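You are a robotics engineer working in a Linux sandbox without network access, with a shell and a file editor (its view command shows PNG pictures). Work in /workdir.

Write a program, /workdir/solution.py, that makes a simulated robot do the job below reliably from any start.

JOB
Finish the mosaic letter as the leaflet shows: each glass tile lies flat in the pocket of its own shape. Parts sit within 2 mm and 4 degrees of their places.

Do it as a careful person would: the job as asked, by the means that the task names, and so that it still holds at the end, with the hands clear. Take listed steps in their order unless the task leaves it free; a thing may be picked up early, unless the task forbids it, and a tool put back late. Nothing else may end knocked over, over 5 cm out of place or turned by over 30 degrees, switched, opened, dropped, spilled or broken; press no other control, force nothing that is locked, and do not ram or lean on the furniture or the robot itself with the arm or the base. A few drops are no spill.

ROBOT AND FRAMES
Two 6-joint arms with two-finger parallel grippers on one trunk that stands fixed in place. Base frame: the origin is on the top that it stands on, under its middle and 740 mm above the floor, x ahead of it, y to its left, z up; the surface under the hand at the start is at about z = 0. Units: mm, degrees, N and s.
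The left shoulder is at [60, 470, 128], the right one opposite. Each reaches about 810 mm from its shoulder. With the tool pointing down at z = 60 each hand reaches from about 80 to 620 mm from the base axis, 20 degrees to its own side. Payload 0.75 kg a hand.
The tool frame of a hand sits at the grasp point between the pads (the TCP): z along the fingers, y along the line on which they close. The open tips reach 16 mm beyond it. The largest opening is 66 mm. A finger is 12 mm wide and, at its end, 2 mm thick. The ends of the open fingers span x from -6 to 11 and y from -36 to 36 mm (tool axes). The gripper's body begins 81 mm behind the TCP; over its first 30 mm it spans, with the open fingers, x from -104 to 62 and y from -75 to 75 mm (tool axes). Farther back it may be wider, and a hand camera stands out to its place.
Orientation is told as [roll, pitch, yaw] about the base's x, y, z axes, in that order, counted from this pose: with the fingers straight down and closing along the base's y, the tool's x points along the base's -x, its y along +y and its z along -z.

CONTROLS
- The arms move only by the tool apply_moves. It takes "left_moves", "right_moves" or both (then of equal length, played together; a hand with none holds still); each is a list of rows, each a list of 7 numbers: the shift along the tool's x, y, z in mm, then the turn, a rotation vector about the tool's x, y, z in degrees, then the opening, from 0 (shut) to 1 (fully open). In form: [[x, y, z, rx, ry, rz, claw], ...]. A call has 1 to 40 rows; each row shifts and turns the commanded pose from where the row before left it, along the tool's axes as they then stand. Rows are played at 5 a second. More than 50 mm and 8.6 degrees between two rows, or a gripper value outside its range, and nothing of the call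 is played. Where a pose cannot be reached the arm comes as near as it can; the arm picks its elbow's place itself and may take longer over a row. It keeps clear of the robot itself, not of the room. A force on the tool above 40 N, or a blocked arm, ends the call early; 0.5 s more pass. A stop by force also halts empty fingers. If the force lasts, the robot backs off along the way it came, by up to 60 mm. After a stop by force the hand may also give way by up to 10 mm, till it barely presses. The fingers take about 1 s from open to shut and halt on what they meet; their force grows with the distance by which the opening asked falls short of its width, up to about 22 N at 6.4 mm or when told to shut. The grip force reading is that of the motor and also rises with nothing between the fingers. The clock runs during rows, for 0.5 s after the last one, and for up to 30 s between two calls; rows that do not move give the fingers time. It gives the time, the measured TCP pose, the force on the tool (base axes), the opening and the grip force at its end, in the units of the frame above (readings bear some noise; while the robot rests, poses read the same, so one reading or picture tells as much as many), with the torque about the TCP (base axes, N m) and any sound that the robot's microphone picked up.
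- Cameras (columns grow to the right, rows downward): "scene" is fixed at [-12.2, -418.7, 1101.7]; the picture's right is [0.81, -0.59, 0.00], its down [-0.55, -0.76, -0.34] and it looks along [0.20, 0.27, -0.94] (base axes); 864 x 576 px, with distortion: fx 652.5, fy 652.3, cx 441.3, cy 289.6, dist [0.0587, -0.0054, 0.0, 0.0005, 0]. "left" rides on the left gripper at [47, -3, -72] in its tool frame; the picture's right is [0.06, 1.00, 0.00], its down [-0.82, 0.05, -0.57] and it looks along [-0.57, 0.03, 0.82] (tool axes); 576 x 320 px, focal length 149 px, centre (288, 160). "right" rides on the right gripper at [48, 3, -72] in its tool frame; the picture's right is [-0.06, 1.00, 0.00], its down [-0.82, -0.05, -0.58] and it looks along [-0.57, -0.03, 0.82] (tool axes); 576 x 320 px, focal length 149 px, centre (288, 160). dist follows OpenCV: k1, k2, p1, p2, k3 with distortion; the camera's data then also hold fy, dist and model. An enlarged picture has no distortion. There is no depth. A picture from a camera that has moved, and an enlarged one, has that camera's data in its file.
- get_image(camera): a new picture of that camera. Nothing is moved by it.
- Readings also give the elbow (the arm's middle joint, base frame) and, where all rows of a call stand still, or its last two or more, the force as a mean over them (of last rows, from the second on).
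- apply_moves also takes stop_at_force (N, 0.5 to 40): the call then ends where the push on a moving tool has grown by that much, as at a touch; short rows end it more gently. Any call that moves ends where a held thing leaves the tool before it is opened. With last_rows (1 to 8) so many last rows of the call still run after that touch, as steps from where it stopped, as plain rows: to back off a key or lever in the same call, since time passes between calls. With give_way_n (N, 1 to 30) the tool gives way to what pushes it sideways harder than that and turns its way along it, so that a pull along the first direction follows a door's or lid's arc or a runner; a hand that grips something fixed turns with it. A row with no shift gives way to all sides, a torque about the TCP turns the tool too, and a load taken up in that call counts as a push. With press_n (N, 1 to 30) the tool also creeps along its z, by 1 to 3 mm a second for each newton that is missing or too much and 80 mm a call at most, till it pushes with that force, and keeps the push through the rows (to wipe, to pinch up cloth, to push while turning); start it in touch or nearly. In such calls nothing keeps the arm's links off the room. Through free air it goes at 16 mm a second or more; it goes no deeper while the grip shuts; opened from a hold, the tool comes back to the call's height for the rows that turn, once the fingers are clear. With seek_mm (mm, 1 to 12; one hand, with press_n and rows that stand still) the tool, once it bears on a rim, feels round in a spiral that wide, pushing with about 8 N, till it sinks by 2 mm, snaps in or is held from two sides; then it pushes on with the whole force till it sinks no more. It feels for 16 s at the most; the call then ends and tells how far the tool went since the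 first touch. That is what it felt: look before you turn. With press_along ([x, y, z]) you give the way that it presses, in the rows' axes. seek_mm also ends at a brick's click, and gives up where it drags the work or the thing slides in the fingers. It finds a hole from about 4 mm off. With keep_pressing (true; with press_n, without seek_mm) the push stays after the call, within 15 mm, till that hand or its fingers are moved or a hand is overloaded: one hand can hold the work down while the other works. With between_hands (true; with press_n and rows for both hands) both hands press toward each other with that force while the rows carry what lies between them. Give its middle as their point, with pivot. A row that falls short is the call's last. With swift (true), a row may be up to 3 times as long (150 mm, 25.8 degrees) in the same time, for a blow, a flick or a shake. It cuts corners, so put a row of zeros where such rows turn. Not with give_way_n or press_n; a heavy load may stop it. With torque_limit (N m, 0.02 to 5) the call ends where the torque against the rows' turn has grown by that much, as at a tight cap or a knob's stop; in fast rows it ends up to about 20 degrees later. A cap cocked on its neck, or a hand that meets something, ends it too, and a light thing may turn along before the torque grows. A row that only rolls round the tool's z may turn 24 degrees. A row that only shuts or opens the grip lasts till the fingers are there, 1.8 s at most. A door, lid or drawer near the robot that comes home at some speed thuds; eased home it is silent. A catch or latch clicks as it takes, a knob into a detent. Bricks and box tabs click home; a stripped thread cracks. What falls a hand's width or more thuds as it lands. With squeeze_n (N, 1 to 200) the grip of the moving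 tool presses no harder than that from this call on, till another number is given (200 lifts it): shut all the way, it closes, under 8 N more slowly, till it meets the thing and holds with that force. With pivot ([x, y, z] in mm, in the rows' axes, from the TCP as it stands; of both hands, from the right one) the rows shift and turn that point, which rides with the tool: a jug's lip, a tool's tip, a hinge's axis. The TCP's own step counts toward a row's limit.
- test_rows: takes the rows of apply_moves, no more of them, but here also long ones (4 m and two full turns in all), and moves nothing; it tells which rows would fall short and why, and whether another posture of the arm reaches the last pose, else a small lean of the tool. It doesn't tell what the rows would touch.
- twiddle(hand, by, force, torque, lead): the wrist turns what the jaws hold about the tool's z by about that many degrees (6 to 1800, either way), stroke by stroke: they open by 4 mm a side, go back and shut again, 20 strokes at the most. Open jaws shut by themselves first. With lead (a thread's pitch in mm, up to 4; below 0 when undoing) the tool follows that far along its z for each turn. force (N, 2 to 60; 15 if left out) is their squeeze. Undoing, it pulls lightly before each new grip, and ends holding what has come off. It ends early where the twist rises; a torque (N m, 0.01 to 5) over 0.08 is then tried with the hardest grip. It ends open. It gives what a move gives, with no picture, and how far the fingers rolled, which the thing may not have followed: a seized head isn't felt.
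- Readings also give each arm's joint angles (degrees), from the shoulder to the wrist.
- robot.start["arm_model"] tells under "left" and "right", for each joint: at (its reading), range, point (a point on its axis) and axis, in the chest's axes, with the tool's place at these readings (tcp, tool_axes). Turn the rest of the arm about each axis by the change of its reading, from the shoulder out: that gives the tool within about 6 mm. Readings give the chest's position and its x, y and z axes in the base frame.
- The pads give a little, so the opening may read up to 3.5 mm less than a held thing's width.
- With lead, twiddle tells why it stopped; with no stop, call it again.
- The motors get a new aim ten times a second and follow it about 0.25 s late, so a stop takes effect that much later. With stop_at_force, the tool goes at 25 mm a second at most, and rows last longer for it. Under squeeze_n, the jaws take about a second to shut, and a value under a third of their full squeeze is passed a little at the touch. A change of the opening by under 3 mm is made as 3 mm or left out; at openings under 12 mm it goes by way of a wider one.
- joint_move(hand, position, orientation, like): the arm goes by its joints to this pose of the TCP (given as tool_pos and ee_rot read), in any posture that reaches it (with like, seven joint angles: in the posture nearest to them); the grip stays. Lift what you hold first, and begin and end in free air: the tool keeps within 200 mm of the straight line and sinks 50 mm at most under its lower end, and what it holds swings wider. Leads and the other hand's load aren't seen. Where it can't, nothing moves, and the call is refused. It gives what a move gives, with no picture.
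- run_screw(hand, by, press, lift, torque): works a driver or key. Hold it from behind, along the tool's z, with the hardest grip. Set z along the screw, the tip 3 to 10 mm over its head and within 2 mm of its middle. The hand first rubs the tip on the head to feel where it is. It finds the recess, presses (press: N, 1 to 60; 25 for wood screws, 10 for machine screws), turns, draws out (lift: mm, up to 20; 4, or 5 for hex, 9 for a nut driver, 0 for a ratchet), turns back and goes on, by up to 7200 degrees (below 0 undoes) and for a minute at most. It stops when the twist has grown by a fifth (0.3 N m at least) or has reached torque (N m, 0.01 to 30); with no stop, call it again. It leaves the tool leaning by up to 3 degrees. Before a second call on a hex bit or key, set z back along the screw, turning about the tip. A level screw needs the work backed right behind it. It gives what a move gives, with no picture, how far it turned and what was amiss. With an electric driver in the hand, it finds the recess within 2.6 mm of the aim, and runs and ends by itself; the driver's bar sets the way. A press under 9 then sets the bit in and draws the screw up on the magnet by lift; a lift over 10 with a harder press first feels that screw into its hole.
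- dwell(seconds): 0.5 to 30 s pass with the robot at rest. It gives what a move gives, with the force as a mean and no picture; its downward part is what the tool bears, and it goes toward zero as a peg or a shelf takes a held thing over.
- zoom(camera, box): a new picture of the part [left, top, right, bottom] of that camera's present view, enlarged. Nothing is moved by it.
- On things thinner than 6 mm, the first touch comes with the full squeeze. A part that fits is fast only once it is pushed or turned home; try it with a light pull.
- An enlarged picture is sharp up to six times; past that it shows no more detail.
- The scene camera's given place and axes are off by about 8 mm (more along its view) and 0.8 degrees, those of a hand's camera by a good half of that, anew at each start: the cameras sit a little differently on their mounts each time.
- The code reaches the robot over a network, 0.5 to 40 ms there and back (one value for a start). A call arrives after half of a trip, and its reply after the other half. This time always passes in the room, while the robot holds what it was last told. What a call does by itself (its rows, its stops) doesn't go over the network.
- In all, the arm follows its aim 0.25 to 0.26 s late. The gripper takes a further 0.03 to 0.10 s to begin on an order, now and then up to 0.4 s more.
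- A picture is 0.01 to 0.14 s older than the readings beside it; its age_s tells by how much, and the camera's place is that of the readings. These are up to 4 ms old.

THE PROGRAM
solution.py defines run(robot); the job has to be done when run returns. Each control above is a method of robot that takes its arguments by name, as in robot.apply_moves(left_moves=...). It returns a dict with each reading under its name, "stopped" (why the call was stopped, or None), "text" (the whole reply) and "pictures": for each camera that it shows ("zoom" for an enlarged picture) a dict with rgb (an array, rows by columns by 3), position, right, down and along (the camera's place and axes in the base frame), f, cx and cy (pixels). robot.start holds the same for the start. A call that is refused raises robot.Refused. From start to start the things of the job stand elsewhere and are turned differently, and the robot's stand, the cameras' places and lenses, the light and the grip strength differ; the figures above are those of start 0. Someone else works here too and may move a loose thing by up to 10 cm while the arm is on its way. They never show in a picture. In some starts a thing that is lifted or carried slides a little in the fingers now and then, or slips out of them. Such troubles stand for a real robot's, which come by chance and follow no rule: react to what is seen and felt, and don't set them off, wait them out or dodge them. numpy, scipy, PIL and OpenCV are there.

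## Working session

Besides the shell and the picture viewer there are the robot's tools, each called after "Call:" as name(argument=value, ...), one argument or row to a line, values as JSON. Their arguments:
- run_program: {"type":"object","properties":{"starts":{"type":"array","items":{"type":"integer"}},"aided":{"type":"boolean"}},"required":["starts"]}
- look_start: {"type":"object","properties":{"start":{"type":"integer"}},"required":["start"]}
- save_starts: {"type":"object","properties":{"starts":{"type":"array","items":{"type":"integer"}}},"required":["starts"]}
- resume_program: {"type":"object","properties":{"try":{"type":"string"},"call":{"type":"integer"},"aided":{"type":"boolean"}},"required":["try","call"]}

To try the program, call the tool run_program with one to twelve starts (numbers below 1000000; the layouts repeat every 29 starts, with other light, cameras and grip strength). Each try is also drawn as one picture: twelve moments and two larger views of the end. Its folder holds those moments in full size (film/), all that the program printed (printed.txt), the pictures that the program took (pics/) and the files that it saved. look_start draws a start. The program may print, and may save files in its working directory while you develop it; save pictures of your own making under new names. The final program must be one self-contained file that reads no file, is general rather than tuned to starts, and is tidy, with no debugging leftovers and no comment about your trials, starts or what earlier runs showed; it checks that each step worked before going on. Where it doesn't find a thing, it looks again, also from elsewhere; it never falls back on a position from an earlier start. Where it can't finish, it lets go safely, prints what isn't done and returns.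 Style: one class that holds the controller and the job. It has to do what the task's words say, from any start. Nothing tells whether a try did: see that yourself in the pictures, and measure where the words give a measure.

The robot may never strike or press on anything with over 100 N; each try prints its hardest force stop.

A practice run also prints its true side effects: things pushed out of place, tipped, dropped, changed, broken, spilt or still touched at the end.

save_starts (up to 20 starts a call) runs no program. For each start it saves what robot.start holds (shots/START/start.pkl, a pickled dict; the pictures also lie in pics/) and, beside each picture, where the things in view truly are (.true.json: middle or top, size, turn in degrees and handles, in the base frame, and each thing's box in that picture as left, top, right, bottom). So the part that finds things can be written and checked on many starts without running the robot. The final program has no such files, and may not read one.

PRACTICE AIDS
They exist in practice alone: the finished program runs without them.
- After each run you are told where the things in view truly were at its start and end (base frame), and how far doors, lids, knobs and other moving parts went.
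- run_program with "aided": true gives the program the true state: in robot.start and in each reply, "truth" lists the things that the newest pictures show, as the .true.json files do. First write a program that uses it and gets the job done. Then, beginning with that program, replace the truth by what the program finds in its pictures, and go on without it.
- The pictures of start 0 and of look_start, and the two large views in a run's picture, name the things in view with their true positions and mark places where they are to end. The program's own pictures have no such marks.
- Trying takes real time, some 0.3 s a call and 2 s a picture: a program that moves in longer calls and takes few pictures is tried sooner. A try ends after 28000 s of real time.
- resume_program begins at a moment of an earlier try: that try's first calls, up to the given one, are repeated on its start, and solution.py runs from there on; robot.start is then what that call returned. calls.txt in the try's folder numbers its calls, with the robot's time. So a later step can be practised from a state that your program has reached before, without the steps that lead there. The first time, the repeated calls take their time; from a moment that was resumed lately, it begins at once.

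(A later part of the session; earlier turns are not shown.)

```bash
cd /workdir && cat src/c_move.py
```

```text
    # -------------------------------------------------------------- kinematics

    def make_arm(self, name):
        start = self.robot.start
        model = start["arm_model"][name]
        chest = rigid(start["chest position"], axes=np.array(start["chest axes"]).T)
        used = [i for i, axis in enumerate(model["axis"]) if any(axis)]
        lens = self.make_view(start["pictures"][name])
        arm = SimpleNamespace(
            name=name, used=used, zero=np.radians(model["at"])[used], limits=np.radians(model["range"])[used],
            points=moved(chest, np.array(model["point"])[used]),
            axes=unit(np.array(model["axis"])[used] @ chest[:3, :3].T),
            tool=chest @ rigid(model["tcp"], axes=np.array(model["tool_axes"]).T),
            lens=lens, base=np.eye(4), errors=np.zeros(6), tip=rigid(FINGERTIPS),
            sightings=[], lead=FRICTION_LEAD.copy(), aim=None, gap=FULL_OPENING, load=None, parked=False)
        arm.mount = inverse(self.read_tool(arm) @ arm.tip) @ lens.pose
        return arm

    def read_tool(self, arm):
        turn = Rotation.from_euler("xyz", self.reading[arm.name + "_ee_rot"], degrees=True).as_matrix()
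        return rigid(self.reading[arm.name + "_tool_pos"], axes=turn @ TOOL_DOWN)

    def opening(self, arm):
        return self.reading[arm.name + "_opening"]

    @staticmethod
    def chain(arm, joints, base=None, tip=None):
        """The pose of the arm's end at these joint angles, and its Jacobian."""
        pose, axes, points = np.eye(4) if base is None else base, [], []
        for axis, point, angle in zip(arm.axes, arm.points, joints - arm.zero):
            axes.append(pose[:3, :3] @ axis)
            points.append(moved(pose, point))
            link = rigid(rotvec=axis * angle)
            link[:3, 3] = point - link[:3, :3] @ point
            pose = pose @ link
        pose = pose @ arm.tool if tip is None else pose @ arm.tool @ tip
        return pose, np.vstack([np.cross(axes, pose[:3, 3] - points).T, np.transpose(axes)])

    def forward(self, arm, joints):
        """The calibrated grip pose at these joint readings, and its Jacobian."""
        return self.chain(arm, joints + arm.errors, arm.base, arm.tip)

    def joints(self, arm):
        """The joint readings, made finer by the reading of the tool's pose."""
        joints = np.radians(self.reading[arm.name + "_joint angles"])[arm.used]
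        pose, jacobian = self.chain(arm, joints)
        weights = np.r_[[10.0] * 3, [10 / DEG] * 3]
        system = np.vstack([jacobian * weights[:, None], np.eye(6) * 10 / DEG])
        misses = np.r_[offset(self.read_tool(arm), pose) * weights, np.zeros(6)]
        return joints + np.linalg.lstsq(system, misses, rcond=None)[0]

    def grip_pose(self, arm):
        return self.forward(arm, self.joints(arm))[0]

    def shoulder(self, arm):
        return moved(arm.base, arm.points[1])

    def solve(self, arm, goal, near=None):
        """Joint readings that put the grip at goal, elbow and wrist bent, short of limits and the wall; else None."""
        if near is None:
            wrist = moved(goal @ inverse(arm.tip) @ inverse(arm.tool), arm.points[4]) - self.shoulder(arm)
            links = np.linalg.norm(np.diff(arm.points[[1, 2, 4]], axis=0), axis=1)
            if not 0.2 < np.linalg.norm(wrist) / links.sum() < 0.997:
                return None
            bearing = np.arctan2(wrist[1], wrist[0])
            roll = wrapped(yaw_of(goal) + np.pi - bearing)
            near = np.array([bearing * arm.axes[0, 2], 0.2, 1.5, 0.0, 1.4, roll * -arm.axes[0, 2]])
        joints = near.copy()
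        for _ in range(25):
            pose, jacobian = self.forward(arm, joints)
            step = np.linalg.lstsq(jacobian, offset(goal, pose), rcond=None)[0]
            joints += step * min(1.0, 0.4 / max(np.abs(step).max(), 1e-9))
            if np.abs(step).max() < 1e-4:
                free = (joints > arm.limits[:, 0] + 3 * DEG) & (joints < arm.limits[:, 1] - 3 * DEG)
                bent = (joints[[2, 4]] > np.minimum((22 * DEG, 14 * DEG), near[[2, 4]] - 2 * DEG)).all()
                return joints if free.all() and bent and self.elbow_room(arm, joints) > 4 else None
        return None

    # --------------------------------------------------------------- obstacles

    def tile_distance(self, k, pose, points):
        local = moved(inverse(pose @ TILE_MIDDLE), points)
        local[..., 2] = np.abs(local[..., 2])
        return prism_distance(local, self.shapes[k], TILE_HEIGHT / 2)

    def low_distance(self, points, tiles=True, without=None):
        """How far points lie from the blank, its jig and the tiles."""
        local = moved(inverse(self.blank), points)
        radius = np.hypot(np.minimum(local[..., 0] - BEND_X, 0), local[..., 1])
        aside = np.maximum(np.maximum(BEND_INNER - radius, radius - BEND_OUTER), local[..., 0] - TIPS_X)
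        gaps = [corner_distance(aside, local[..., 2] - RIM_HEIGHT)]
        gaps += [prism_distance(local, rectangle(*block), JIG_HEIGHT) for block in JIG_BLOCKS]
        if tiles:
            gaps += [self.tile_distance(k, pose, points) for k, pose in self.tile_poses().items() if k != without]
        return np.min(gaps, axis=0)

    def leaflet_distance(self, points):
        local = moved(inverse(self.leaflet), points)
        section = np.array([(0, 0), (LEAFLET_DEPTH, 0), (LEAFLET_DEPTH, LEAFLET_TOP[1]), LEAFLET_TOP], float)
        return prism_distance(np.stack([local[..., 0], local[..., 2], np.abs(local[..., 1])], axis=-1),
                              section, LEAFLET_WIDTH / 2)

    def tall_distance(self, points):
        """How far points lie from the wall, the supplies and the leaflet, less what its place may be off by."""
        x, y, z = np.moveaxis(moved(inverse(self.blank), points), -1, 0)
        supplies = prism_distance(np.stack([x, np.abs(y), z], axis=-1), rectangle(*SUPPLIES), SUPPLIES_HEIGHT)
        return np.min([WALL_Y - y, supplies, self.leaflet_distance(points) - 7], axis=0)

    def elbow_room(self, arm, joints):
        """How far the top of the upper arm, which leans back as the hand draws in, stays from the wall."""
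        if self.blank is None:
            return np.inf
        waist, pitch = (joints + arm.errors)[:2]
        length, width, thickness = UPPER_ARM
        aside = length * np.sin(pitch) * np.sin(waist * arm.axes[0, 2]) + width * abs(np.cos(waist)) + thickness
        return WALL_Y - moved(inverse(self.blank), self.shoulder(arm))[1] - aside

    def robot_distance(self, points):
        """How far points lie from the mast and the arms' feet."""
        gaps = [np.linalg.norm(points - ball[:3], axis=-1) - ball[3] for ball in MAST]
        gaps += [corner_distance(np.linalg.norm(points[..., :2] - self.shoulder(arm)[:2], axis=-1) - radius,
                                 points[..., 2] - height) for arm in self.arms for radius, height in ARM_FOOT]
        return np.min(gaps, axis=0)

    def clearance(self, grips, gap, without=None, load=None):
        """The room round the gripper and its load, with the fingers gap apart, at each of these grip poses.

        The columns give the room to the low things and the table, to the tall things and to the robot.
        """
        balls = [GRIPPER_BODY]
        for side in (1, -1):
            corners = finger_corners(gap, side, (0, 7, 15, 28, 45)).reshape(-1, 2, 2, 3)
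            balls.append(np.pad(np.vstack([corners.reshape(-1, 3), *corners.mean(axis=1)]), ((0, 0), (0, 1))))
        if load:
            edge = np.vstack([outline(self.shapes[load.tile], z, 8.0, 0.0)[:, 0] for z in (0.0, TILE_HEIGHT)])
            balls.append(np.pad(moved(load.pose, edge), ((0, 0), (0, 1))))
        balls = np.vstack(balls)
        points = np.array([moved(grip, balls[:, :3]) for grip in grips])
        low = np.min([self.low_distance(points, without=without), points[..., 2] + 3, points[..., 2] * 1.4], axis=0)
        return (np.array([low, self.tall_distance(points), self.robot_distance(points)]) - balls[:, 3]).min(axis=2).T

    # ------------------------------------------------------------------ motion

    def rows(self, arm, aims):
        """The rows that lead from the present aim through these joint aims."""
        rows, last = [], self.chain(arm, arm.aim)[0]
        for aim in aims:
            pose = self.chain(arm, aim)[0]
            step = untwist(inverse(last) @ pose)
            parts = int(max(np.linalg.norm(step[:3]) / 49, np.linalg.norm(step[3:]) / (8.5 * DEG))) + 1
            rows += [row(twist(step * i / parts), twist(step * (i + 1) / parts), arm.gap / FULL_OPENING)
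                     for i in range(parts)]
            last = pose
        return rows

    def play(self, arm, aims):
        """Move through joint aims; after a stop the robot aims at about where it is."""
        rows, arm.parked = self.rows(arm, aims), False
        for first in range(0, len(rows), 40):
            self.reading = self.robot.apply_moves(**{arm.name + "_moves": rows[first:first + 40]})
            if self.reading["stopped"]:
                arm.aim = self.joints(arm) + arm.lead.mean(axis=0)
                raise Trouble(f"the {arm.name} arm {self.reading['stopped']}")
        arm.aim = aims[-1]

    def jump(self, arm, joints):
        """Go to joint angles by the robot's own move, which also makes its aim known exactly."""
        tool = self.chain(arm, joints)[0]
        like = np.zeros(7)
        like[arm.used] = np.degrees(joints)
        turn = Rotation.from_matrix(tool[:3, :3] @ TOOL_DOWN).as_euler("xyz", degrees=True)
        self.reading = self.robot.joint_move(hand=arm.name, position=tool[:3, 3].tolist(),
                                             orientation=turn.tolist(), like=like.tolist())
        arm.aim = joints

    def set_gap(self, arm, gap):
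        arm.gap = float(np.clip(gap, 0, FULL_OPENING))
        self.play(arm, [arm.aim])

    def follow(self, arm, path):
        """Follow a path of joint angles, each aim leading its joint by what friction holds back."""
        before = self.joints(arm)
        lead, ways, aims = arm.aim - before, np.zeros(6, int), []
        for last, joints in itertools.pairwise([before, *path]):
            moving = np.abs(joints - last) > 0.002 * DEG
            ways[moving] = np.sign(joints - last)[moving]
            lead = np.where(moving, np.where(ways > 0, *arm.lead[::-1]), lead)
            aims.append(joints + lead)
        self.play(arm, aims)

    def waypoints(self, arm, corners, pace):
        """Evenly timed joint angles along straight pieces in joint space, easing in and out."""
        lengths = []
        for a, b in itertools.pairwise(corners):
            speed = self.forward(arm, (a + b) / 2)[1] @ (b - a)
            lengths.append(max(np.linalg.norm(speed[:3]) / pace, np.linalg.norm(speed[3:]) / (7.5 * DEG), 0.01))
        marks = np.r_[0, np.cumsum(lengths)]
        speeds = np.convolve(np.ones(int(marks[-1]) + 1), (0.4, 0.35, 0.25))
        spots = np.cumsum(speeds) / speeds.sum() * marks[-1]
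        return np.array([np.interp(spots, marks, column) for column in np.transpose(corners)]).T

    def detour(self, arm, joints, height, radii):
        """Joint angles that lead from these up to a height, and then to within two distances from the shoulder."""
        pose = self.forward(arm, joints)[0]
        above = raised(pose, max(0.0, height - pose[2, 3]))
        outward = (pose[:3, 3] - self.shoulder(arm)) * (1, 1, 0)
        radius = np.linalg.norm(outward)
        aside = rigid(unit(outward) * (np.clip(radius, *radii) - radius)) @ above
        return [joints] + [via for via in (self.solve(arm, above, joints), self.solve(arm, aside, joints))
                           if via is not None]

    def route(self, arm, end):
        """The lowest path with room to spare to these joint angles, else the one with the most room, else None."""
        start = self.joints(arm)
        gripper = max(arm.gap, self.opening(arm)), arm.load.tile if arm.load else None, arm.load
        ends = np.array([self.forward(arm, joints)[0] for joints in (start, end)])
        at_ends, least_elbow = self.clearance(ends, *gripper) - 2, min(4, self.elbow_room(arm, start) - 1)
        best, best_spare = None, -np.inf
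        for radii, height in itertools.product(((0, np.inf), (0, 560), (0, 400), (320, 400), (0, 280)),
                                               (0, 45, 70, 90, 120, 180)):
            corners = self.detour(arm, start, height, radii) + self.detour(arm, end, height, radii)[::-1]
            path = self.waypoints(arm, corners, 40)
            fine = np.vstack([path, (path[1:] + path[:-1]) / 2])
            grips = np.array([self.forward(arm, joints)[0] for joints in fine])
            room = self.clearance(grips, *gripper)
            if (room < np.minimum((9, 15, 25), at_ends.min(axis=0))).any() \
                    or min(self.elbow_room(arm, joints) for joints in fine) < least_elbow:
                continue
            away = np.linalg.norm(grips[:, None, :2, 3] - ends[:, :2, 3], axis=-1)
            spare = (room[:, 0] - np.minimum(19, (at_ends[:, 0] + 0.5 * away).min(axis=1))).min()
            if spare >= 0:
                return path
            if spare > best_spare + 1:
                best, best_spare = path, spare
        return best

    def travel(self, arm, goal):
        """Bring the grip to goal through free air, with the other arm out of the way."""
        self.park(self.other(arm))
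        end = self.solve(arm, goal)
        path = None if end is None else self.route(arm, end)
        if path is None:
            raise Trouble(f"no clear way for the {arm.name} arm")
        self.follow(arm, path)
        if np.linalg.norm(offset(goal, self.grip_pose(arm))[:3]) > 25:
            raise Trouble(f"the {arm.name} arm did not get where it was sent")

    def other(self, arm):
        return self.arms[arm is self.arms[0]]

    def park_pose(self, arm, yaw):
        return hand_pose(PARK[0], PARK[1] * np.sign(arm.points[1, 1]), PARK[2], yaw)

    def park(self, arm):
        if not arm.parked:
            end = self.solve(arm, self.park_pose(arm, 0.0))
            end[5] = np.clip(self.joints(arm)[5], -100 * DEG, 100 * DEG)
            path = self.route(arm, end)
            if path is None:
                raise Trouble(f"no clear way to park the {arm.name} arm")
            self.follow(arm, path)
            arm.parked = True

    def shift(self, arm, goal):
        """A short, slow move of the grip."""
        start = self.joints(arm)
        end = self.solve(arm, goal, start)
        if end is None:
            raise Trouble(f"out of the {arm.name} arm's reach")
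        self.follow(arm, self.waypoints(arm, [start, end], 16))

    def rise(self, arm, height):
        """Draw the hand straight up by this much, or as far as the arm reaches."""
        for share in (1.0, 0.7, 0.5, 0.3):
            goal = raised(self.grip_pose(arm), height * share)
            if self.solve(arm, goal, self.joints(arm)) is not None:
                self.shift(arm, goal)
                return

    def steer(self, arm, goal, tolerance, tries=6):
        """Nudge the grip to goal within tolerance (sideways, up, tilt, yaw); gives the miss, in tolerances.

        Each joint sticks and jumps a little, so only those are moved that are likely to do good, and the
        tolerance widens to its double with the tries.  It gives up once the hand presses down on something.
        An error in height counts as lying along the shoulder's swing, which the way down will take.
        """
        (sideways, up, tilt, yaw), pressing = tolerance, False
        for attempt in itertools.count():
            joints = self.joints(arm)
            pose, jacobian = self.forward(arm, joints)
            weights = np.eye(6)
            weights[:2, 2] = -jacobian[:2, 1] / jacobian[2, 1]
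            weights /= np.array([sideways, sideways, up, tilt, tilt, yaw])[:, None]
            error, effects = weights @ offset(goal, pose), weights @ jacobian
            miss = max(np.hypot(*error[:2]), np.abs(error[2:]).max())
            if miss < 1 + (attempt / tries) ** 2 or attempt == tries or pressing:
                return miss
            options = []
            for chosen in map(np.array, itertools.product((False, True), repeat=6)):
                change = np.zeros(6)
                change[chosen] = np.linalg.lstsq(effects[:, chosen], error, rcond=None)[0]
                scatter = np.square(effects[:, chosen] * JOINT_SCATTER[chosen]).sum()
                options.append((np.square(error - effects @ change).sum() + scatter, change))
            change = min(options[1:], key=lambda option: option[0])[1]
            pressing = self.nudge(arm, joints, change)

    def nudge(self, arm, joints, change):
        """Turn some joints a little while the others rest, and learn how far aims must lead.

        Tells whether the shoulder lags by more than friction explains.
        """
        ways = (change > 0).astype(int)
        lead = np.where(change == 0, self.resting_lead(arm, joints), arm.lead[ways, range(6)])
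        self.play(arm, [joints + lead + change * share for share in (0.5, 1.0)])
        after = self.joints(arm)
        for j in np.flatnonzero(change):
            short = (joints[j] + change[j] - after[j]) * np.sign(change[j])
            arm.lead[ways[j], j] += 0.6 * np.clip(short, -1.0 * DEG, 0.4 * DEG) * np.sign(change[j])
        learnt = arm.lead - FRICTION_LEAD
        pressing = learnt[1, 1] > LEAD_PLAY[1, 1]
        arm.lead = FRICTION_LEAD + (0 if pressing else np.clip(learnt, -LEAD_PLAY, LEAD_PLAY))
        return pressing

    @staticmethod
    def resting_lead(arm, joints):
        """Leads as near to the present ones as lie well within what friction holds."""
        middle, play = arm.lead.mean(axis=0), 0.25 * np.abs(arm.lead[1] - arm.lead[0])
        return np.clip(arm.aim - joints, middle - play, middle + play)

    # ------------------------------------------------------------- calibration

    def calibrate_mount(self, arm):
        """Find where the hand camera truly sits by the outline of the fingers, half and fully open."""
        sights = []
        for gap in (FULL_OPENING / 2, FULL_OPENING):
            self.set_gap(arm, gap)
            view = self.look(arm, moved(self.grip_pose(arm), [(0, -55, -15), (0, 55, -15), (0, 0, 5)]))
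            view.pose, edges = arm.mount, finger_edges(self.opening(arm))
            sights.append((view, self.contrast(view, "finger", None), self.hidden(view, [], 0),
                           lambda _, edges=edges: edges))
        shifts = np.array(list(itertools.product(np.arange(-11, 11.1, 0.8), repeat=3)))
        scores = 0
        for view, _, _, edges in sights:
            image, edge = np.log(view.image.mean(axis=2) + 15), edges(None)
            inner, outer = (sample(image, pixels(view, edge[:, 0] + by * edge[:, 2] + shifts[:, None]))
                            for by in (-1.0, 1.0))
            scores = scores + np.clip(np.nan_to_num(outer - inner), -0.6, 0.6).mean(axis=1)
        found = self.fit(sights, rigid(shifts[scores.argmax()]), "finger", (4, 4, 4, 0.005, 0.005, 0.005),
                         (1.5, 1.0, 0.6, 0.4))
        if found.support > 0.6:
            arm.mount = inverse(found.pose) @ arm.mount
        return found.support > 0.6

    def fit_arm(self, arm):
        """Fit the arm's foot, joint offsets and fingertips to where its camera has seen the blank."""
        foot = rigid(arm.points[1] * (1, 1, 0))
        spread = np.r_[40, 40, 3, np.radians([0.4, 0.4, 3]), np.radians([0.1, 1.5, 1.5, 3, 2, 2]),
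                       1.5, 1.5, 1.5, np.radians([0.6, 0.6, 0.6])]

        def misses(scaled):
            values = scaled * spread
            arm.base, arm.errors = foot @ twist(values[:6]) @ inverse(foot), values[6:12]
            arm.tip = rigid(FINGERTIPS) @ twist(values[12:])
            return np.concatenate([scaled] + [offset(self.blank @ grip, self.forward(arm, joints)[0])
                                              / np.repeat((0.5, 0.15 * DEG), 3) for joints, grip in arm.sightings])

        return misses(least_squares(misses, np.zeros(18), loss="soft_l1", f_scale=3.0, max_nfev=30).x)[18:]

    def sight_blank(self, arm):
        """Look at the blank from where the hand is, and add what is seen to the arm's calibration."""
        first = not arm.sightings
        view = self.look(arm, self.blank_corners(self.blank, 90 if first else 20))
        guesses = [self.blank]
        if first:
            area = self.blank[:2, 3] - 110, self.blank[:2, 3] + 110
            guesses = [flat_pose(x, y, 0, yaw) for _, x, y, yaw, _ in
                       self.match_outlines(view, area, [self.rough_rim()], RIM_HEIGHT, RIM_HEIGHT, 3)]
        for guess in guesses * 2:
            spread, pivot = ((4, 4, 7, 0.05, 0.05, 0.03), guess) if first else ((4, 4, 4, 0.03, 0.03, 0.03), view.pose)
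            pose = self.scan_blank(view, guess, spread, pivot)
            found = self.fit_blank(view, pose, (20, 20, 20, 0.1, 0.1, 0.1), (2.0, 1.5, 1.0, 0.7, 0.5))
            if found.support > 0.6 and found.matched.sum() > 200:
                arm.sightings.append((self.joints(arm), inverse(found.pose) @ self.grip_pose(arm)))
                self.fit_arm(arm)
                return True
        return False

    def calibrate(self, arm):
        """Calibrate an arm by looking at the blank from several sides."""
        for short, aside, height, turn in CALIBRATION_VIEWS:
            toward = self.blank[:2, 3] - self.shoulder(arm)[:2]
            radius = min(np.linalg.norm(toward) - short, 620 - 0.9 * height)
            bearing = np.arctan2(toward[1], toward[0]) + aside / radius
            x, y = self.shoulder(arm)[:2] + radius * np.array([np.cos(bearing), np.sin(bearing)])
            goal = hand_pose(x, y, height, bearing + turn * DEG)
            if self.solve(arm, goal) is not None and self.clearance([goal], arm.gap).min() > 25:
                self.travel(arm, goal)
                self.sight_blank(arm)
            if len(arm.sightings) >= 5:
                break
        self.anchor()
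        return len(arm.sightings) >= 3

    def anchor(self):
        """Move the map so that the calibrated arms stand where the robot's model has them."""
        arms = [arm for arm in self.arms if arm.sightings]
        if not arms:
            return
        seen, told = np.array([self.shoulder(arm) for arm in arms]), np.array([arm.points[1] for arm in arms])
        yaw = wrapped(np.arctan2(*(told[0] - told[-1])[1::-1]) - np.arctan2(*(seen[0] - seen[-1])[1::-1]))
        change = flat_pose(*told.mean(axis=0)[:2], 0, yaw) @ rigid((*-seen.mean(axis=0)[:2], 0))
        self.blank, self.leaflet, self.scene.pose = (change @ p for p in (self.blank, self.leaflet, self.scene.pose))
        for arm in arms:
            arm.base = change @ arm.base
```

```bash
cd /workdir && cat src/d_plan.py && cat dev/dbg.py dev/s3.py dev/s7.py dev/st.py dev/t6.py dev/show.py
```

```text
    # ---------------------------------------------------------------- planning

    def rests(self, k, margin=7):
        """How a tile can rest on the table, as (stages from face up, pose): face up, on a side, or face down.

        A side counts if it reaches past the tile's middle by margin both ways.
        """
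        shape, rests = self.shapes[k], [(0, np.eye(4))]
        for a, b, normal in zip(shape, np.roll(shape, -1, axis=0), side_normals(shape)):
            if min(-a @ unit(b - a), b @ unit(b - a)) > margin:
                rests.append((1, rigid((0, 0, a @ normal), np.cross((*normal, 0), (0, 0, -90 * DEG)))))
        return rests if k in REVERSIBLE else rests + [(2, rigid((0, 0, TILE_HEIGHT), (np.pi, 0, 0)))]

    def grasps(self, k):
        """Ways to hold a tile by two opposite sides, from either face.

        pose is the grip's in the tile's frame; stage and rest tell how the hand can best set the tile down.
        """
        shape, normals, rests = self.shapes[k], side_normals(self.shapes[k]), self.rests(k)
        grasps = []
        for sides in map(list, itertools.permutations(range(len(shape)), 2)):
            skew = np.arccos(np.clip(-normals[sides[0]] @ normals[sides[1]], -1, 1))
            across = unit(normals[sides[0]] - normals[sides[1]])
            along = np.array([across[1], -across[0]])
            spans = np.sort([shape[sides] @ along, np.roll(shape, -1, axis=0)[sides] @ along], axis=0)
            low, high = spans[0].max(), spans[1].min()
            if skew > 25 * DEG or high - low < 6:
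                continue
            margin = min(6.0, (high - low) / 2)
            spot = np.clip(0, low + margin, high - margin) * along
            faces = (normals[sides] * (shape[sides] - spot)).sum(axis=1) / (normals[sides] @ across)
            width, cost = faces[0] - faces[1], (skew / (9 * DEG)) ** 2 + 0.05 * np.linalg.norm(spot)
            for over, lean in itertools.product((0, np.pi), np.arange(-4, 5) * 12 * DEG) if width < 57 else ():
                height = TILE_HEIGHT / 2 + np.cos(over) * (GRIP_HEIGHT + 3 * abs(np.sin(lean)) - TILE_HEIGHT / 2)
                pose = hand_pose(*(spot + faces.mean() * across), height, np.arctan2(along[1], along[0])) \
                    @ rigid(rotvec=(0, over + lean, 0))
                stage, rest = min(rests, key=lambda rest: rest[0] + 3 * (lean_of(rest[1] @ pose) > MOST_LEAN))
                grasps.append(SimpleNamespace(pose=pose, width=width, cost=cost, stage=stage, rest=rest))
        return grasps

    def strain(self, arm, grip, hover):
        """A cost for holding the grip at this pose and above it; infinite out of reach."""
        joints = self.solve(arm, grip) if lean_of(grip) < MOST_LEAN + 5 * DEG else None
        above = None if joints is None else self.solve(arm, raised(grip, hover), joints)
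        if above is None:
            return np.inf
        elbow, wrist, roll = *np.minimum(joints, above)[[2, 4]] / DEG, abs(joints[5]) / DEG
        return (lean_of(grip) / (14 * DEG)) ** 2 + max(0, 48 - elbow) / 15 + max(0, 30 - elbow) \
            + max(0, 30 - wrist) / 2 + max(0, roll - 160) / 3

    def table_cost(self, arm, k, pose, grasp):
        """A cost for taking a tile from this pose, or leaving it there; infinite if that cannot be done."""
        grip = pose @ grasp.pose
        cost = grasp.cost + self.strain(arm, grip, HOVER)
        if cost == np.inf:
            return cost
        room = self.clearance([grip, raised(grip, HOVER)], grasp.width + 7, without=k).min(axis=0)
        return cost + (np.maximum((9, 12, 25) - room, 0) / (3, 4, 10)).sum() if room.min() > 0.5 else np.inf

    def laying_costs(self, k):
        """The arms and grasps that can lay a tile, as (cost, arm, grasp)."""
        seat = self.blank @ self.seats[k]
        onward = unit((self.seats[min(k + 1, len(POCKETS) - 1)] - self.seats[max(k - 1, 0)])[:3, 3])
        options = []
        for arm, grasp in itertools.product(self.arms, self.grasps(k)):
            grip = seat @ grasp.pose
            cost = grasp.cost + self.strain(arm, grip, HOVER) + 0.7 * (1 - grasp.pose[:3, 0] @ onward)
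            if cost < 9 and self.clearance([raised(grip, 2)], grasp.width + 5, without=k).min() > 0.8:
                options.append((cost, arm, grasp))
        return sorted(options, key=lambda option: option[0])

    def allowed(self, arm, grip):
        """Whether the robot, which keeps clear of itself, would let the arm come down to this pose and a bit nearer."""
        joints = self.solve(arm, grip)
        believed = self.chain(arm, joints, tip=arm.tip)[0]
        if self.clearance([believed], FULL_OPENING)[0, 2] > 40 and joints[2] < 138 * DEG:
            return True
        self.park(self.other(arm))
        nearest = min([part - grip[:2, 3] for part in (MAST[0, :2], *(self.shoulder(a)[:2] for a in self.arms))],
                      key=np.linalg.norm)
        nearer = [self.solve(arm, rigid((*6 * unit(nearest), z)) @ grip, joints) for z in (HOVER, -2)]
        path = self.route(arm, self.solve(arm, raised(grip, HOVER), joints))
        if path is None or any(joints is None for joints in nearer):
            return False
        aims = [arm.aim, *path[::-1 - len(path) // 35][::-1], *nearer]
        rows = [row(self.chain(arm, a)[0], self.chain(arm, b)[0], 1.0) for a, b in itertools.pairwise(aims)]
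        return "every row is in reach" in self.robot.test_rows(**{arm.name + "_moves": rows})["text"]

    def room(self, k, points):
        """The room round these points for handling a tile there."""
        return np.min([self.low_distance(points, without=k), self.tall_distance(points) - 25,
                       self.robot_distance(points) - 35], axis=0)

    def free_spots(self, k, pose):
        """Places with room for a tile, now at pose, and for fingers round it, as (cost, place), the better first."""
        (x0, y0), (x1, y1) = WORK_AREA
        spots = at_height(list(itertools.product(np.arange(40, x1 - 100, 15), np.arange(y0 + 150, y1 - 150, 15))), 3)
        room = self.room(k, spots) - np.linalg.norm(self.shapes[k], axis=1).max()
        detour = sum(np.linalg.norm(spots - end[:3, 3], axis=1) for end in (pose, self.blank @ self.seats[k]))
        costs = detour / 250 + np.maximum(22 - room, 0) / 6
        return [(costs[i], spots[i, :2]) for i in np.argsort(costs) if room[i] > 4]

    def relay(self, k, pose, arm, grasp):
        """The best pose to set a tile, now at pose, down in, so that the next grasp gets it further; else None."""
        if grasp.stage:
            onward = [(hold.cost, arm, hold) for hold in self.grasps(k)
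                      if hold.stage < grasp.stage and lean_of(grasp.rest @ hold.pose) < MOST_LEAN]
            onward.sort(key=lambda option: option[0])
        else:
            onward = self.laying_costs(k)
        options = []
        for spot_cost, spot in self.free_spots(k, pose):
            reach = {other.name: np.linalg.norm(spot - self.shoulder(other)[:2]) for other in self.arms}
            takers = [option for option in onward if reach[option[1].name] < 585 and option[0] < onward[0][0] + 2]
            if reach[arm.name] > 640 or not takers:
                continue
            for yaw in np.arange(12) * 30 * DEG:
                lying = flat_pose(*spot, 0, yaw_of(pose) + yaw) @ grasp.rest
                cost = spot_cost + abs(wrapped(yaw)) / 5 + self.table_cost(arm, k, lying, grasp) + self.whim(k)
                for onward_cost, taker, hold in takers[:2] if cost < np.inf else ():
                    total = cost + onward_cost + self.table_cost(taker, k, lying, hold)
                    options += [(total, lying)] if total < np.inf else []
            if len(options) > 250:
                break
        for _, lying in sorted(options, key=lambda option: option[0])[:12]:
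            if self.allowed(arm, lying @ grasp.pose):
                return lying
        return None

    def whim(self, k):
        """A random cost that grows with the turns spent on a tile, so that a failing way is not tried for ever."""
        return max(0, self.turns[k] - 2) * 1.5 * self.random.random()

    def plan(self, k):
        """How to go on with a tile: an arm, its grasp and where to set the tile down (None: in its pocket).

        A tile that does not lie level is always set down first, so that it is then held squarely.
        """
        pose = self.loose[k]
        options = [(cost + self.table_cost(arm, k, pose, grasp) + self.whim(k), arm, grasp, True)
                   for cost, arm, grasp in self.laying_costs(k) if tilt_of(pose) < 2 * DEG]
        options += [(self.table_cost(arm, k, pose, grasp) + (12 if self.turns[k] > 1 else 4)
                     + 25 * grasp.stage + self.whim(k), arm, grasp, False)
                    for arm in self.arms for grasp in self.grasps(k)]
        for cost, arm, grasp, direct in sorted(options, key=lambda option: option[0]):
            if cost < np.inf and self.allowed(arm, pose @ grasp.pose):
                spot = None if direct else self.relay(k, pose, arm, grasp)
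                if direct or spot is not None:
                    return arm, grasp, spot
        return None

    def attitudes(self, place):
        """Arms, and poses at a place for a hand that points down or leans; the plainest first."""
        arms = sorted(self.arms, key=lambda arm: np.linalg.norm(place - self.shoulder(arm)) + 100 * arm.parked)
        for (ahead, aside), arm, turn in itertools.product(LEANS, arms, (0, 60, -60, 120, -120, 180)):
            facing = flat_pose(*place, np.arctan2(*(place - self.shoulder(arm))[1::-1]))
            yield arm, facing @ rigid(rotvec=(aside * DEG, ahead * DEG, 0)) @ hand_pose(0, 0, 0, turn * DEG)

    def viewpoints(self, place, distance):
        """Arms and free poses from which their cameras see a place well from about this far."""
        for arm, attitude in self.attitudes(place):
            grip = attitude @ rigid(-arm.mount[:3, 3] - distance * LINE_OF_SIGHT)
            joints = self.solve(arm, grip)
            if joints is not None and -30 * DEG < joints[0] < 105 * DEG and joints[2] < 130 * DEG \
                    and (self.clearance([grip], FULL_OPENING) > (18, 25, 35)).all() \
                    and self.route(arm, joints) is not None:
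                yield arm, grip

    def plan_drag(self, k):
        """An arm, where its shut fingers press on a hemmed-in tile, and the shift that gives it the most room.

        A tile that stands on a side is drawn backward, so that it tips over face up.
        """
        pose = self.loose[k]
        edge = moved(pose, outline(self.shapes[k], 3.0, 8.0, 0.0)[:, 0])
        shifts = [45 * np.array([np.cos(way), np.sin(way), 0]) for way in np.arange(16) * 22.5 * DEG]
        gains = [sum(min(self.room(k, edge + share * shift).min(), 25) for share in (0.15, 0.3, 0.6, 1.0))
                 - 0.1 * np.linalg.norm(pose[:3, 3] + shift - self.blank[:3, 3]) + 5 * self.whim(k) for shift in shifts]
        if abs(pose[2, 2]) < 0.3:
            gains -= 200 * unit(np.array(shifts)) @ pose[:3, 2]
        upright = middle_of(pose) + np.outer(np.arange(0, 40, 0.5), (0, 0, 1))
        top = upright[self.tile_distance(k, pose, upright) < 0.01][-1]
        for index in np.argsort(gains)[:-6:-1]:
            for arm, press in self.attitudes(top):
                ends = [press, rigid(shifts[index]) @ press]
                if all(self.strain(arm, end, HOVER) < np.inf for end in ends) \
                        and self.clearance(ends, 0.0, without=k).min() > 1 and self.allowed(arm, press):
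                    return arm, press, shifts[index]
        raise Trouble(f"tile {k + 1} cannot be reached")


import pickle, time, traceback
def mm(v,n=1): return '['+' '.join('%.*f'%(n,x) for x in v)+']'
def six(v): return mm(np.r_[v[:3],np.degrees(v[3:6])])
class Dev(Mosaic):
    def __init__(self,robot):
        super().__init__(robot); self.log=[]; self.n=0; self.t0=time.time(); self.f=open('log.txt','w')
    def say(self,*a): print('%4.0f'%self.reading['time'],*a,file=self.f,flush=True)
    def dump(self): pickle.dump(self.log,open('log.pkl','wb')); pickle.dump([{k:v for k,v in vars(a).items() if k!='lens'} for a in self.arms],open('arms.pkl','wb'))
    def look(self,arm,points=None):
        v=super().look(arm,points); v.n=self.n; self.n+=1
        self.log.append(dict(ev='look',n=v.n,cam=arm.name if arm else 'scene',pose=v.pose,covers=list(v.covers),blank=self.blank,leaflet=self.leaflet,loose=dict(self.loose),laid=set(self.laid),
            grip=self.grip_pose(arm) if arm else None,opening=self.opening(arm) if arm else None,load=(arm.load.tile,arm.load.pose) if arm and arm.load else None))
        return v
    quiet=0
    def note(self,v,kind,start,r,edges):
        if self.quiet and (self.quiet>1 or not kind.startswith('perched')): return
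        self.log.append(dict(ev='fit',n=getattr(v,'n',-1),kind=kind,start=start,pose=r.pose,m=int(r.support*100),v=100,edges=edges))
        if self.quiet: return
        self.say('   fit #%d'%getattr(v,'n',-1),kind,'s%.2f n%d'%(r.support,r.matched.sum()),'z %.1f tilt %.1f'%(r.pose[2,3],tilt_of(r.pose)/DEG),'d',six(untwist(inverse(start)@r.pose)))
    def fit(self,sights,pose,kind,*a,**k):
        r=super().fit(sights,pose,kind,*a,**k)
        if kind in('pocket','finger'): self.note(sights[0][0],kind,pose,r,sights[0][3](r.pose))
        return r
    def fit_tile(self,v,k,pose,*a,**kw):
        r=super().fit_tile(v,k,pose,*a,**kw); e=self.tile_edges(k,v,r.pose); self.note(v,COLOURS[k],pose[0],r,e[np.abs(e[:,2]).sum(1)>0]); self.last=r; return r
    def any_note(self,v,k,tag,pose,r):
        e=np.vstack([visible_edges(all_edges(self.shapes[k],2.),moved(inverse(r.pose),v.pose[:3,3]),i) for i in (0,1)])
        self.note(v,tag+COLOURS[k],pose,r,e[np.abs(e[:,2]).sum(1)>0]); self.last=r; return r
    def fit_any_side(self,v,k,pose,*a):
        self.quiet+=2; r=super().fit_any_side(v,k,pose,*a); self.quiet-=2; return self.any_note(v,k,'any ',pose,r)
    def fit_tumbled(self,v,k,mid):
        self.quiet+=2; r=super().fit_tumbled(v,k,mid); self.quiet-=2; return self.any_note(v,k,'perched ',rigid(mid-(0,0,6.5)),r)
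    def spots(self,tag,f,*a):
        self.quiet+=1; t=time.time(); n=self.n; r=f(*a); self.quiet-=1
        o=['%d:%.2f(%.0f,%.0f%s)'%(k,s,*p[:2,3],',%.0f,t%.0f'%(p[2,3],tilt_of(p)/DEG) if tag=='FALLEN' else '') for s,k,p in r if s>.6 or tag=='FALLEN']
        if o: self.say('  spot #%d-%d'%(n-(tag=='glimpse'),self.n-1),tag,*o,'%.0fs'%(time.time()-t))
        return r
    def glimpse_tiles(self,*a): return self.spots('glimpse',super().glimpse_tiles,*a)
    def spot_tiles(self,*a): return self.spots('close',super().spot_tiles,*a)
    def spot_fallen(self,*a): return self.spots('FALLEN',super().spot_fallen,*a)
    def search(self,p,*a): self.say('  search',mm(p[:2],0)); super().search(p,*a)
    def route(self,arm,end):
        t=time.time(); r=super().route(arm,end)
        if r is not None and arm.load:
            G=[self.forward(arm,q)[0] for q in r]; c=self.clearance(G,self.opening(arm),arm.load.tile,arm.load)[:,0]; self.say('   route n%d zmax %.0f mid-room %.0f %.1fs'%(len(r),max(g[2,3] for g in G),c[3:-3].min() if len(r)>6 else -1,time.time()-t))
        return r
    def play(self,arm,aims):
        q0=self.joints(arm)
        try: super().play(arm,aims)
        finally: self.log.append(dict(ev='play',arm=arm.name,q0=q0,aims=np.array(aims),q=self.joints(arm),lead=arm.lead.copy(),gap=arm.gap,force=self.reading[arm.name+'_ft_force'],t=self.reading['time']))
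    nn=0
    def nudge(self,arm,joints,change):
        r=super().nudge(arm,joints,change); self.nn+=1
        self.log.append(dict(ev='nudge',arm=arm.name,q0=joints,change=change,q=self.joints(arm)))
        if r: self.say('   PRESSING',self.reading[arm.name+'_ft_force'])
        return r
    def steer(self,arm,goal,*a,**k):
        e0=offset(goal,self.grip_pose(arm)); self.nn=0; r=super().steer(arm,goal,*a,**k)
        self.say('   steer',six(e0),'->',self.nn,r<2,'%.1f'%r,six(offset(goal,self.grip_pose(arm))) if self.nn else ''); return r
    def lower(self,arm,goal,b):
        r=super().lower(arm,goal,b); self.say('   LOWER' if b==2.5 else '   lower',six(offset(self.grip_pose(arm),goal)),'F',self.reading[arm.name+'_ft_force']); return r
    def check_load(self,arm,v,load,*a):
        r=super().check_load(arm,v,load,*a)
        self.say('   load',r,six(untwist(load.pose@load.grasp.pose)),'open %.1f/%.1f seen %.2f'%(self.opening(arm),load.grasp.width,self.last.seen)); return r
    def sight_seat(self,*a):
        self.seat=super().sight_seat(*a); return self.seat
    def seen_seated(self,arm,k):
        r=super().seen_seated(arm,k); s=self.blank@self.seats[k] if self.seat is None else self.seat
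        a=moved(inverse(s)@self.last.pose,at_height(self.shapes[k],0))-at_height(self.shapes[k],0)
        self.say('   SEATED',k,r,'s%.2f z %.1f..%.1f xy %.1f'%(self.last.support,a[:,2].min(),a[:,2].max(),np.abs(a[:,:2]).max()),'noseat' if self.seat is None else ''); return r
    def plan(self,k):
        t=time.time(); r=super().plan(k)
        self.say('PLAN',k,COLOURS[k],mm(self.loose[k][:3,3],0),*(['NONE'] if r is None else [r[0].name,'lean %.0f'%(lean_of(self.loose[k]@r[1].pose)/DEG),'stage %d tilt %.0f cost %.1f'%(r[1].stage,tilt_of(self.loose[k])/DEG,r[1].cost),'' if r[2] is None else '-> '+mm(r[2][:2,3],0)]),'(%.0fs; real %.0f)'%(time.time()-t,time.time()-self.t0)); return r
    def plan_drag(self,k):
        r=super().plan_drag(k); self.say('DRAG',k,r[0].name,'lean %.0f'%(lean_of(r[1])/DEG),mm(r[2],0)); return r
    def find_tiles(self,w,f=None):
        self.say('FIND',w); super().find_tiles(w,f); self.say('FOUND missing',self.missing())
    def recover(self,k):
        self.say('RECOVER',k,*[mm(self.grip_pose(a)[:3,3],0) for a in self.arms if not a.parked]); super().recover(k)
    def prepare(self):
        super().prepare(); self.say('PREPARED blank',mm(self.blank[:2,3]),'leaflet',mm((self.leaflet@rigid((96.5,0,0)))[:2,3]),'%.0f'%(yaw_of(self.leaflet)/DEG))
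_T=Trouble.__init__
def main(m,f=None):
    def init(self,*a): _T(self,*a); m.say('TROUBLE',*a)
    Trouble.__init__=init
    try: (f or m.run)()
    except Exception: traceback.print_exc(); m.say('CRASH',traceback.format_exc())
    m.say('END real %.0f'%(time.time()-m.t0),m.turns); m.dump()
def run(robot): main(Dev(robot))
class Drop(Dev):
    done=set(); toppled=set()
    def plan(self,k):
        if abs(self.loose[k][2,2])<.3 and k not in self.toppled: self.say('FORCE TOPPLE',k); return None
        return super().plan(k)
    def steer(self,arm,goal,tol,tries=6):
        if arm.gap==0 and not arm.load and tries==3: self.toppled.add(self.unlaid()[0])
        return super().steer(arm,goal,tol,tries)
    def lay(self,arm):
        k=arm.load.tile
        if k in self.done: return super().lay(arm)
        self.done.add(k); R=self.R
        goal=raised(self.blank@self.seats[k],TILE_HEIGHT+8)@inverse(arm.load.pose)
        self.park(self.other(arm)); path=self.route(arm,self.solve(arm,goal))
        i=R.integers(len(path)//3,len(path))
        self.follow(arm,path[:i+1]); g=raised(self.grip_pose(arm),20)@rigid(rotvec=(0,R.choice([-.6,.6]),0))
        if self.solve(arm,g) is not None and self.clearance([g],50,load=arm.load).min()>10: self.travel(arm,g)
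        self.say('DROPTEST',k,mm(self.grip_pose(arm)[:3,3],0),'blank frame',mm(moved(inverse(self.blank),self.grip_pose(arm)[:3,3]),0))
        self.set_gap(arm,self.opening(arm)+8); self.set_gap(arm,0)
        raise Trouble('dropped on purpose')
def run(robot):
    m=Drop(robot); m.R=np.random.default_rng(int(robot.start['left_tool_pos'][0]*10)); main(m)
import sys,glob,re,numpy as np
Z=[];low=[];nn=[];S=[];loads=[]
for d in sorted(sum([glob.glob('/workdir/runs/%s_start*'%a) for a in sys.argv[1:]],[])):
    seq=''; prev=None
    for l in open(d+'/log.txt'):
        if 'LOWER' in l:
            v=[float(x) for x in l.split('[')[1].split(']')[0].split()]; low.append(v[2]); seq+='+' if v[2]<2.2 else '-'; nn.append(prev)
        if 'steer' in l: m=re.search(r'-> (\d+) (\w+)',l); prev=(int(m[1]),m[2]=='True')
        if 'SEATED' in l:
            m=re.search(r'SEATED (\d+) (\w+) s([\d.]+) z (\S+)\.\.(\S+) xy (\S+)',l); r=[float(m[i]) for i in(3,4,5,6)]; S.append(r)
            if m[2]!='True' or r[0]<.7 or max(-r[1],r[2])>1.8 or r[3]>2.2 or 'noseat' in l: print('   ',d[14:],l.strip())
    print(d[14:],seq,[l.strip() for l in open(d+'/log.txt') if ' END ' in l])
low=np.array(low); S=np.array(S); nn=np.array(nn)
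print('plunges',len(low),'ok %.2f'%(low<2.2).mean(),'nudges %.1f'%nn[:,0].mean(),'arrived %.2f'%nn[:,1].mean(),'ok|arrived %.2f'%(low<2.2)[nn[:,1]>0].mean(),np.histogram(low,np.arange(-3,5.1,.5))[0])
print('seated pct 1/10/50/90/99',np.percentile(S,[1,10,50,90,99],axis=0).T.round(2).tolist())
from show import *
import p1,time
def state(run,n):
    L,F=load(run); m=p1.setup(int(run.split('start')[1])%29); v,e=view_of(L,F,n); m.blank,m.leaflet,m.loose,m.laid=e['blank'],e['leaflet'],dict(e['loose']),set(e['laid']); m.look=lambda *a:v
    m.grip_pose=lambda a:e['grip']; return m,v,e,L
if __name__=='__main__':
    m,v,e,L=state('018_start27',36); t=time.time()
    for s,k,p in m.spot_fallen(v,(np.array([181,-77])-160,np.array([181,-77])+160),0): print(s,p[:3,3].round(1),tilt_of(p)/DEG,time.time()-t)
    for k in (3,4,1): t=time.time(); print(k,[(round(s,2),p[:3,3].round()) for s,k,p in m.spot_fallen(v,(np.array([181,-77])-160,np.array([181,-77])+160),k)],time.time()-t)
import sys; sys.path.insert(0,'/workdir/dev')
from util import *; from core import *; from sheet import sheet
def load(run):
    d=sorted(glob.glob(f'/workdir/runs/{run}'))[-1]; L=pickle.load(open(d+'/log.pkl','rb')); F=sorted(glob.glob(d+'/pics/*zoom.png'),key=lambda f:int(os.path.basename(f).split('_')[0])); return L,F
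def view_of(L,F,n):
    e=[l for l in L if l['ev']=='look' and l['n']==n][0]; p=loadpic(F[n]); v=Mosaic.make_view(p); v.pose=e['pose']; v.covers=list(e['covers']); v.n=n; return v,e
def draw(L,F,n,W=760,marks=True):
    v,e=view_of(L,F,n); z=W/v.image.shape[1]; im=cv2.resize(v.image[...,::-1].astype(np.uint8),None,fx=z,fy=z,interpolation=cv2.INTER_CUBIC)
    fits=[l for l in L if l['ev']=='fit' and l['n']==n and l['edges'] is not None]
    for l in fits if marks else []:
        for p in pixels(v,moved(l['pose'],l['edges'][:,0]))*z-.5:
            if np.abs(p).max()<5000: cv2.circle(im,(int(p[0]*4),int(p[1]*4)),4,(255,0,255) if l['kind']!='pocket' else (255,255,0),-1,cv2.LINE_AA,2)
    cv2.putText(im,'#%d %s '%(n,e['cam'])+' '.join('%d/%d'%(l['m'],l['v']) for l in fits[:4]),(4,16),0,.5,(0,255,255),1)
    return im
if __name__=='__main__':
    cols=int(sys.argv[1]); W=1520//cols; ims=[]
    for a in sys.argv[2:]:
        if '_' in a: L,F=load(a)
        else: ims.append(draw(L,F,int(a.rstrip('r')),W,not a.endswith('r')))
    sheet(ims,'/workdir/dev/view/s.png',cols,W)
```

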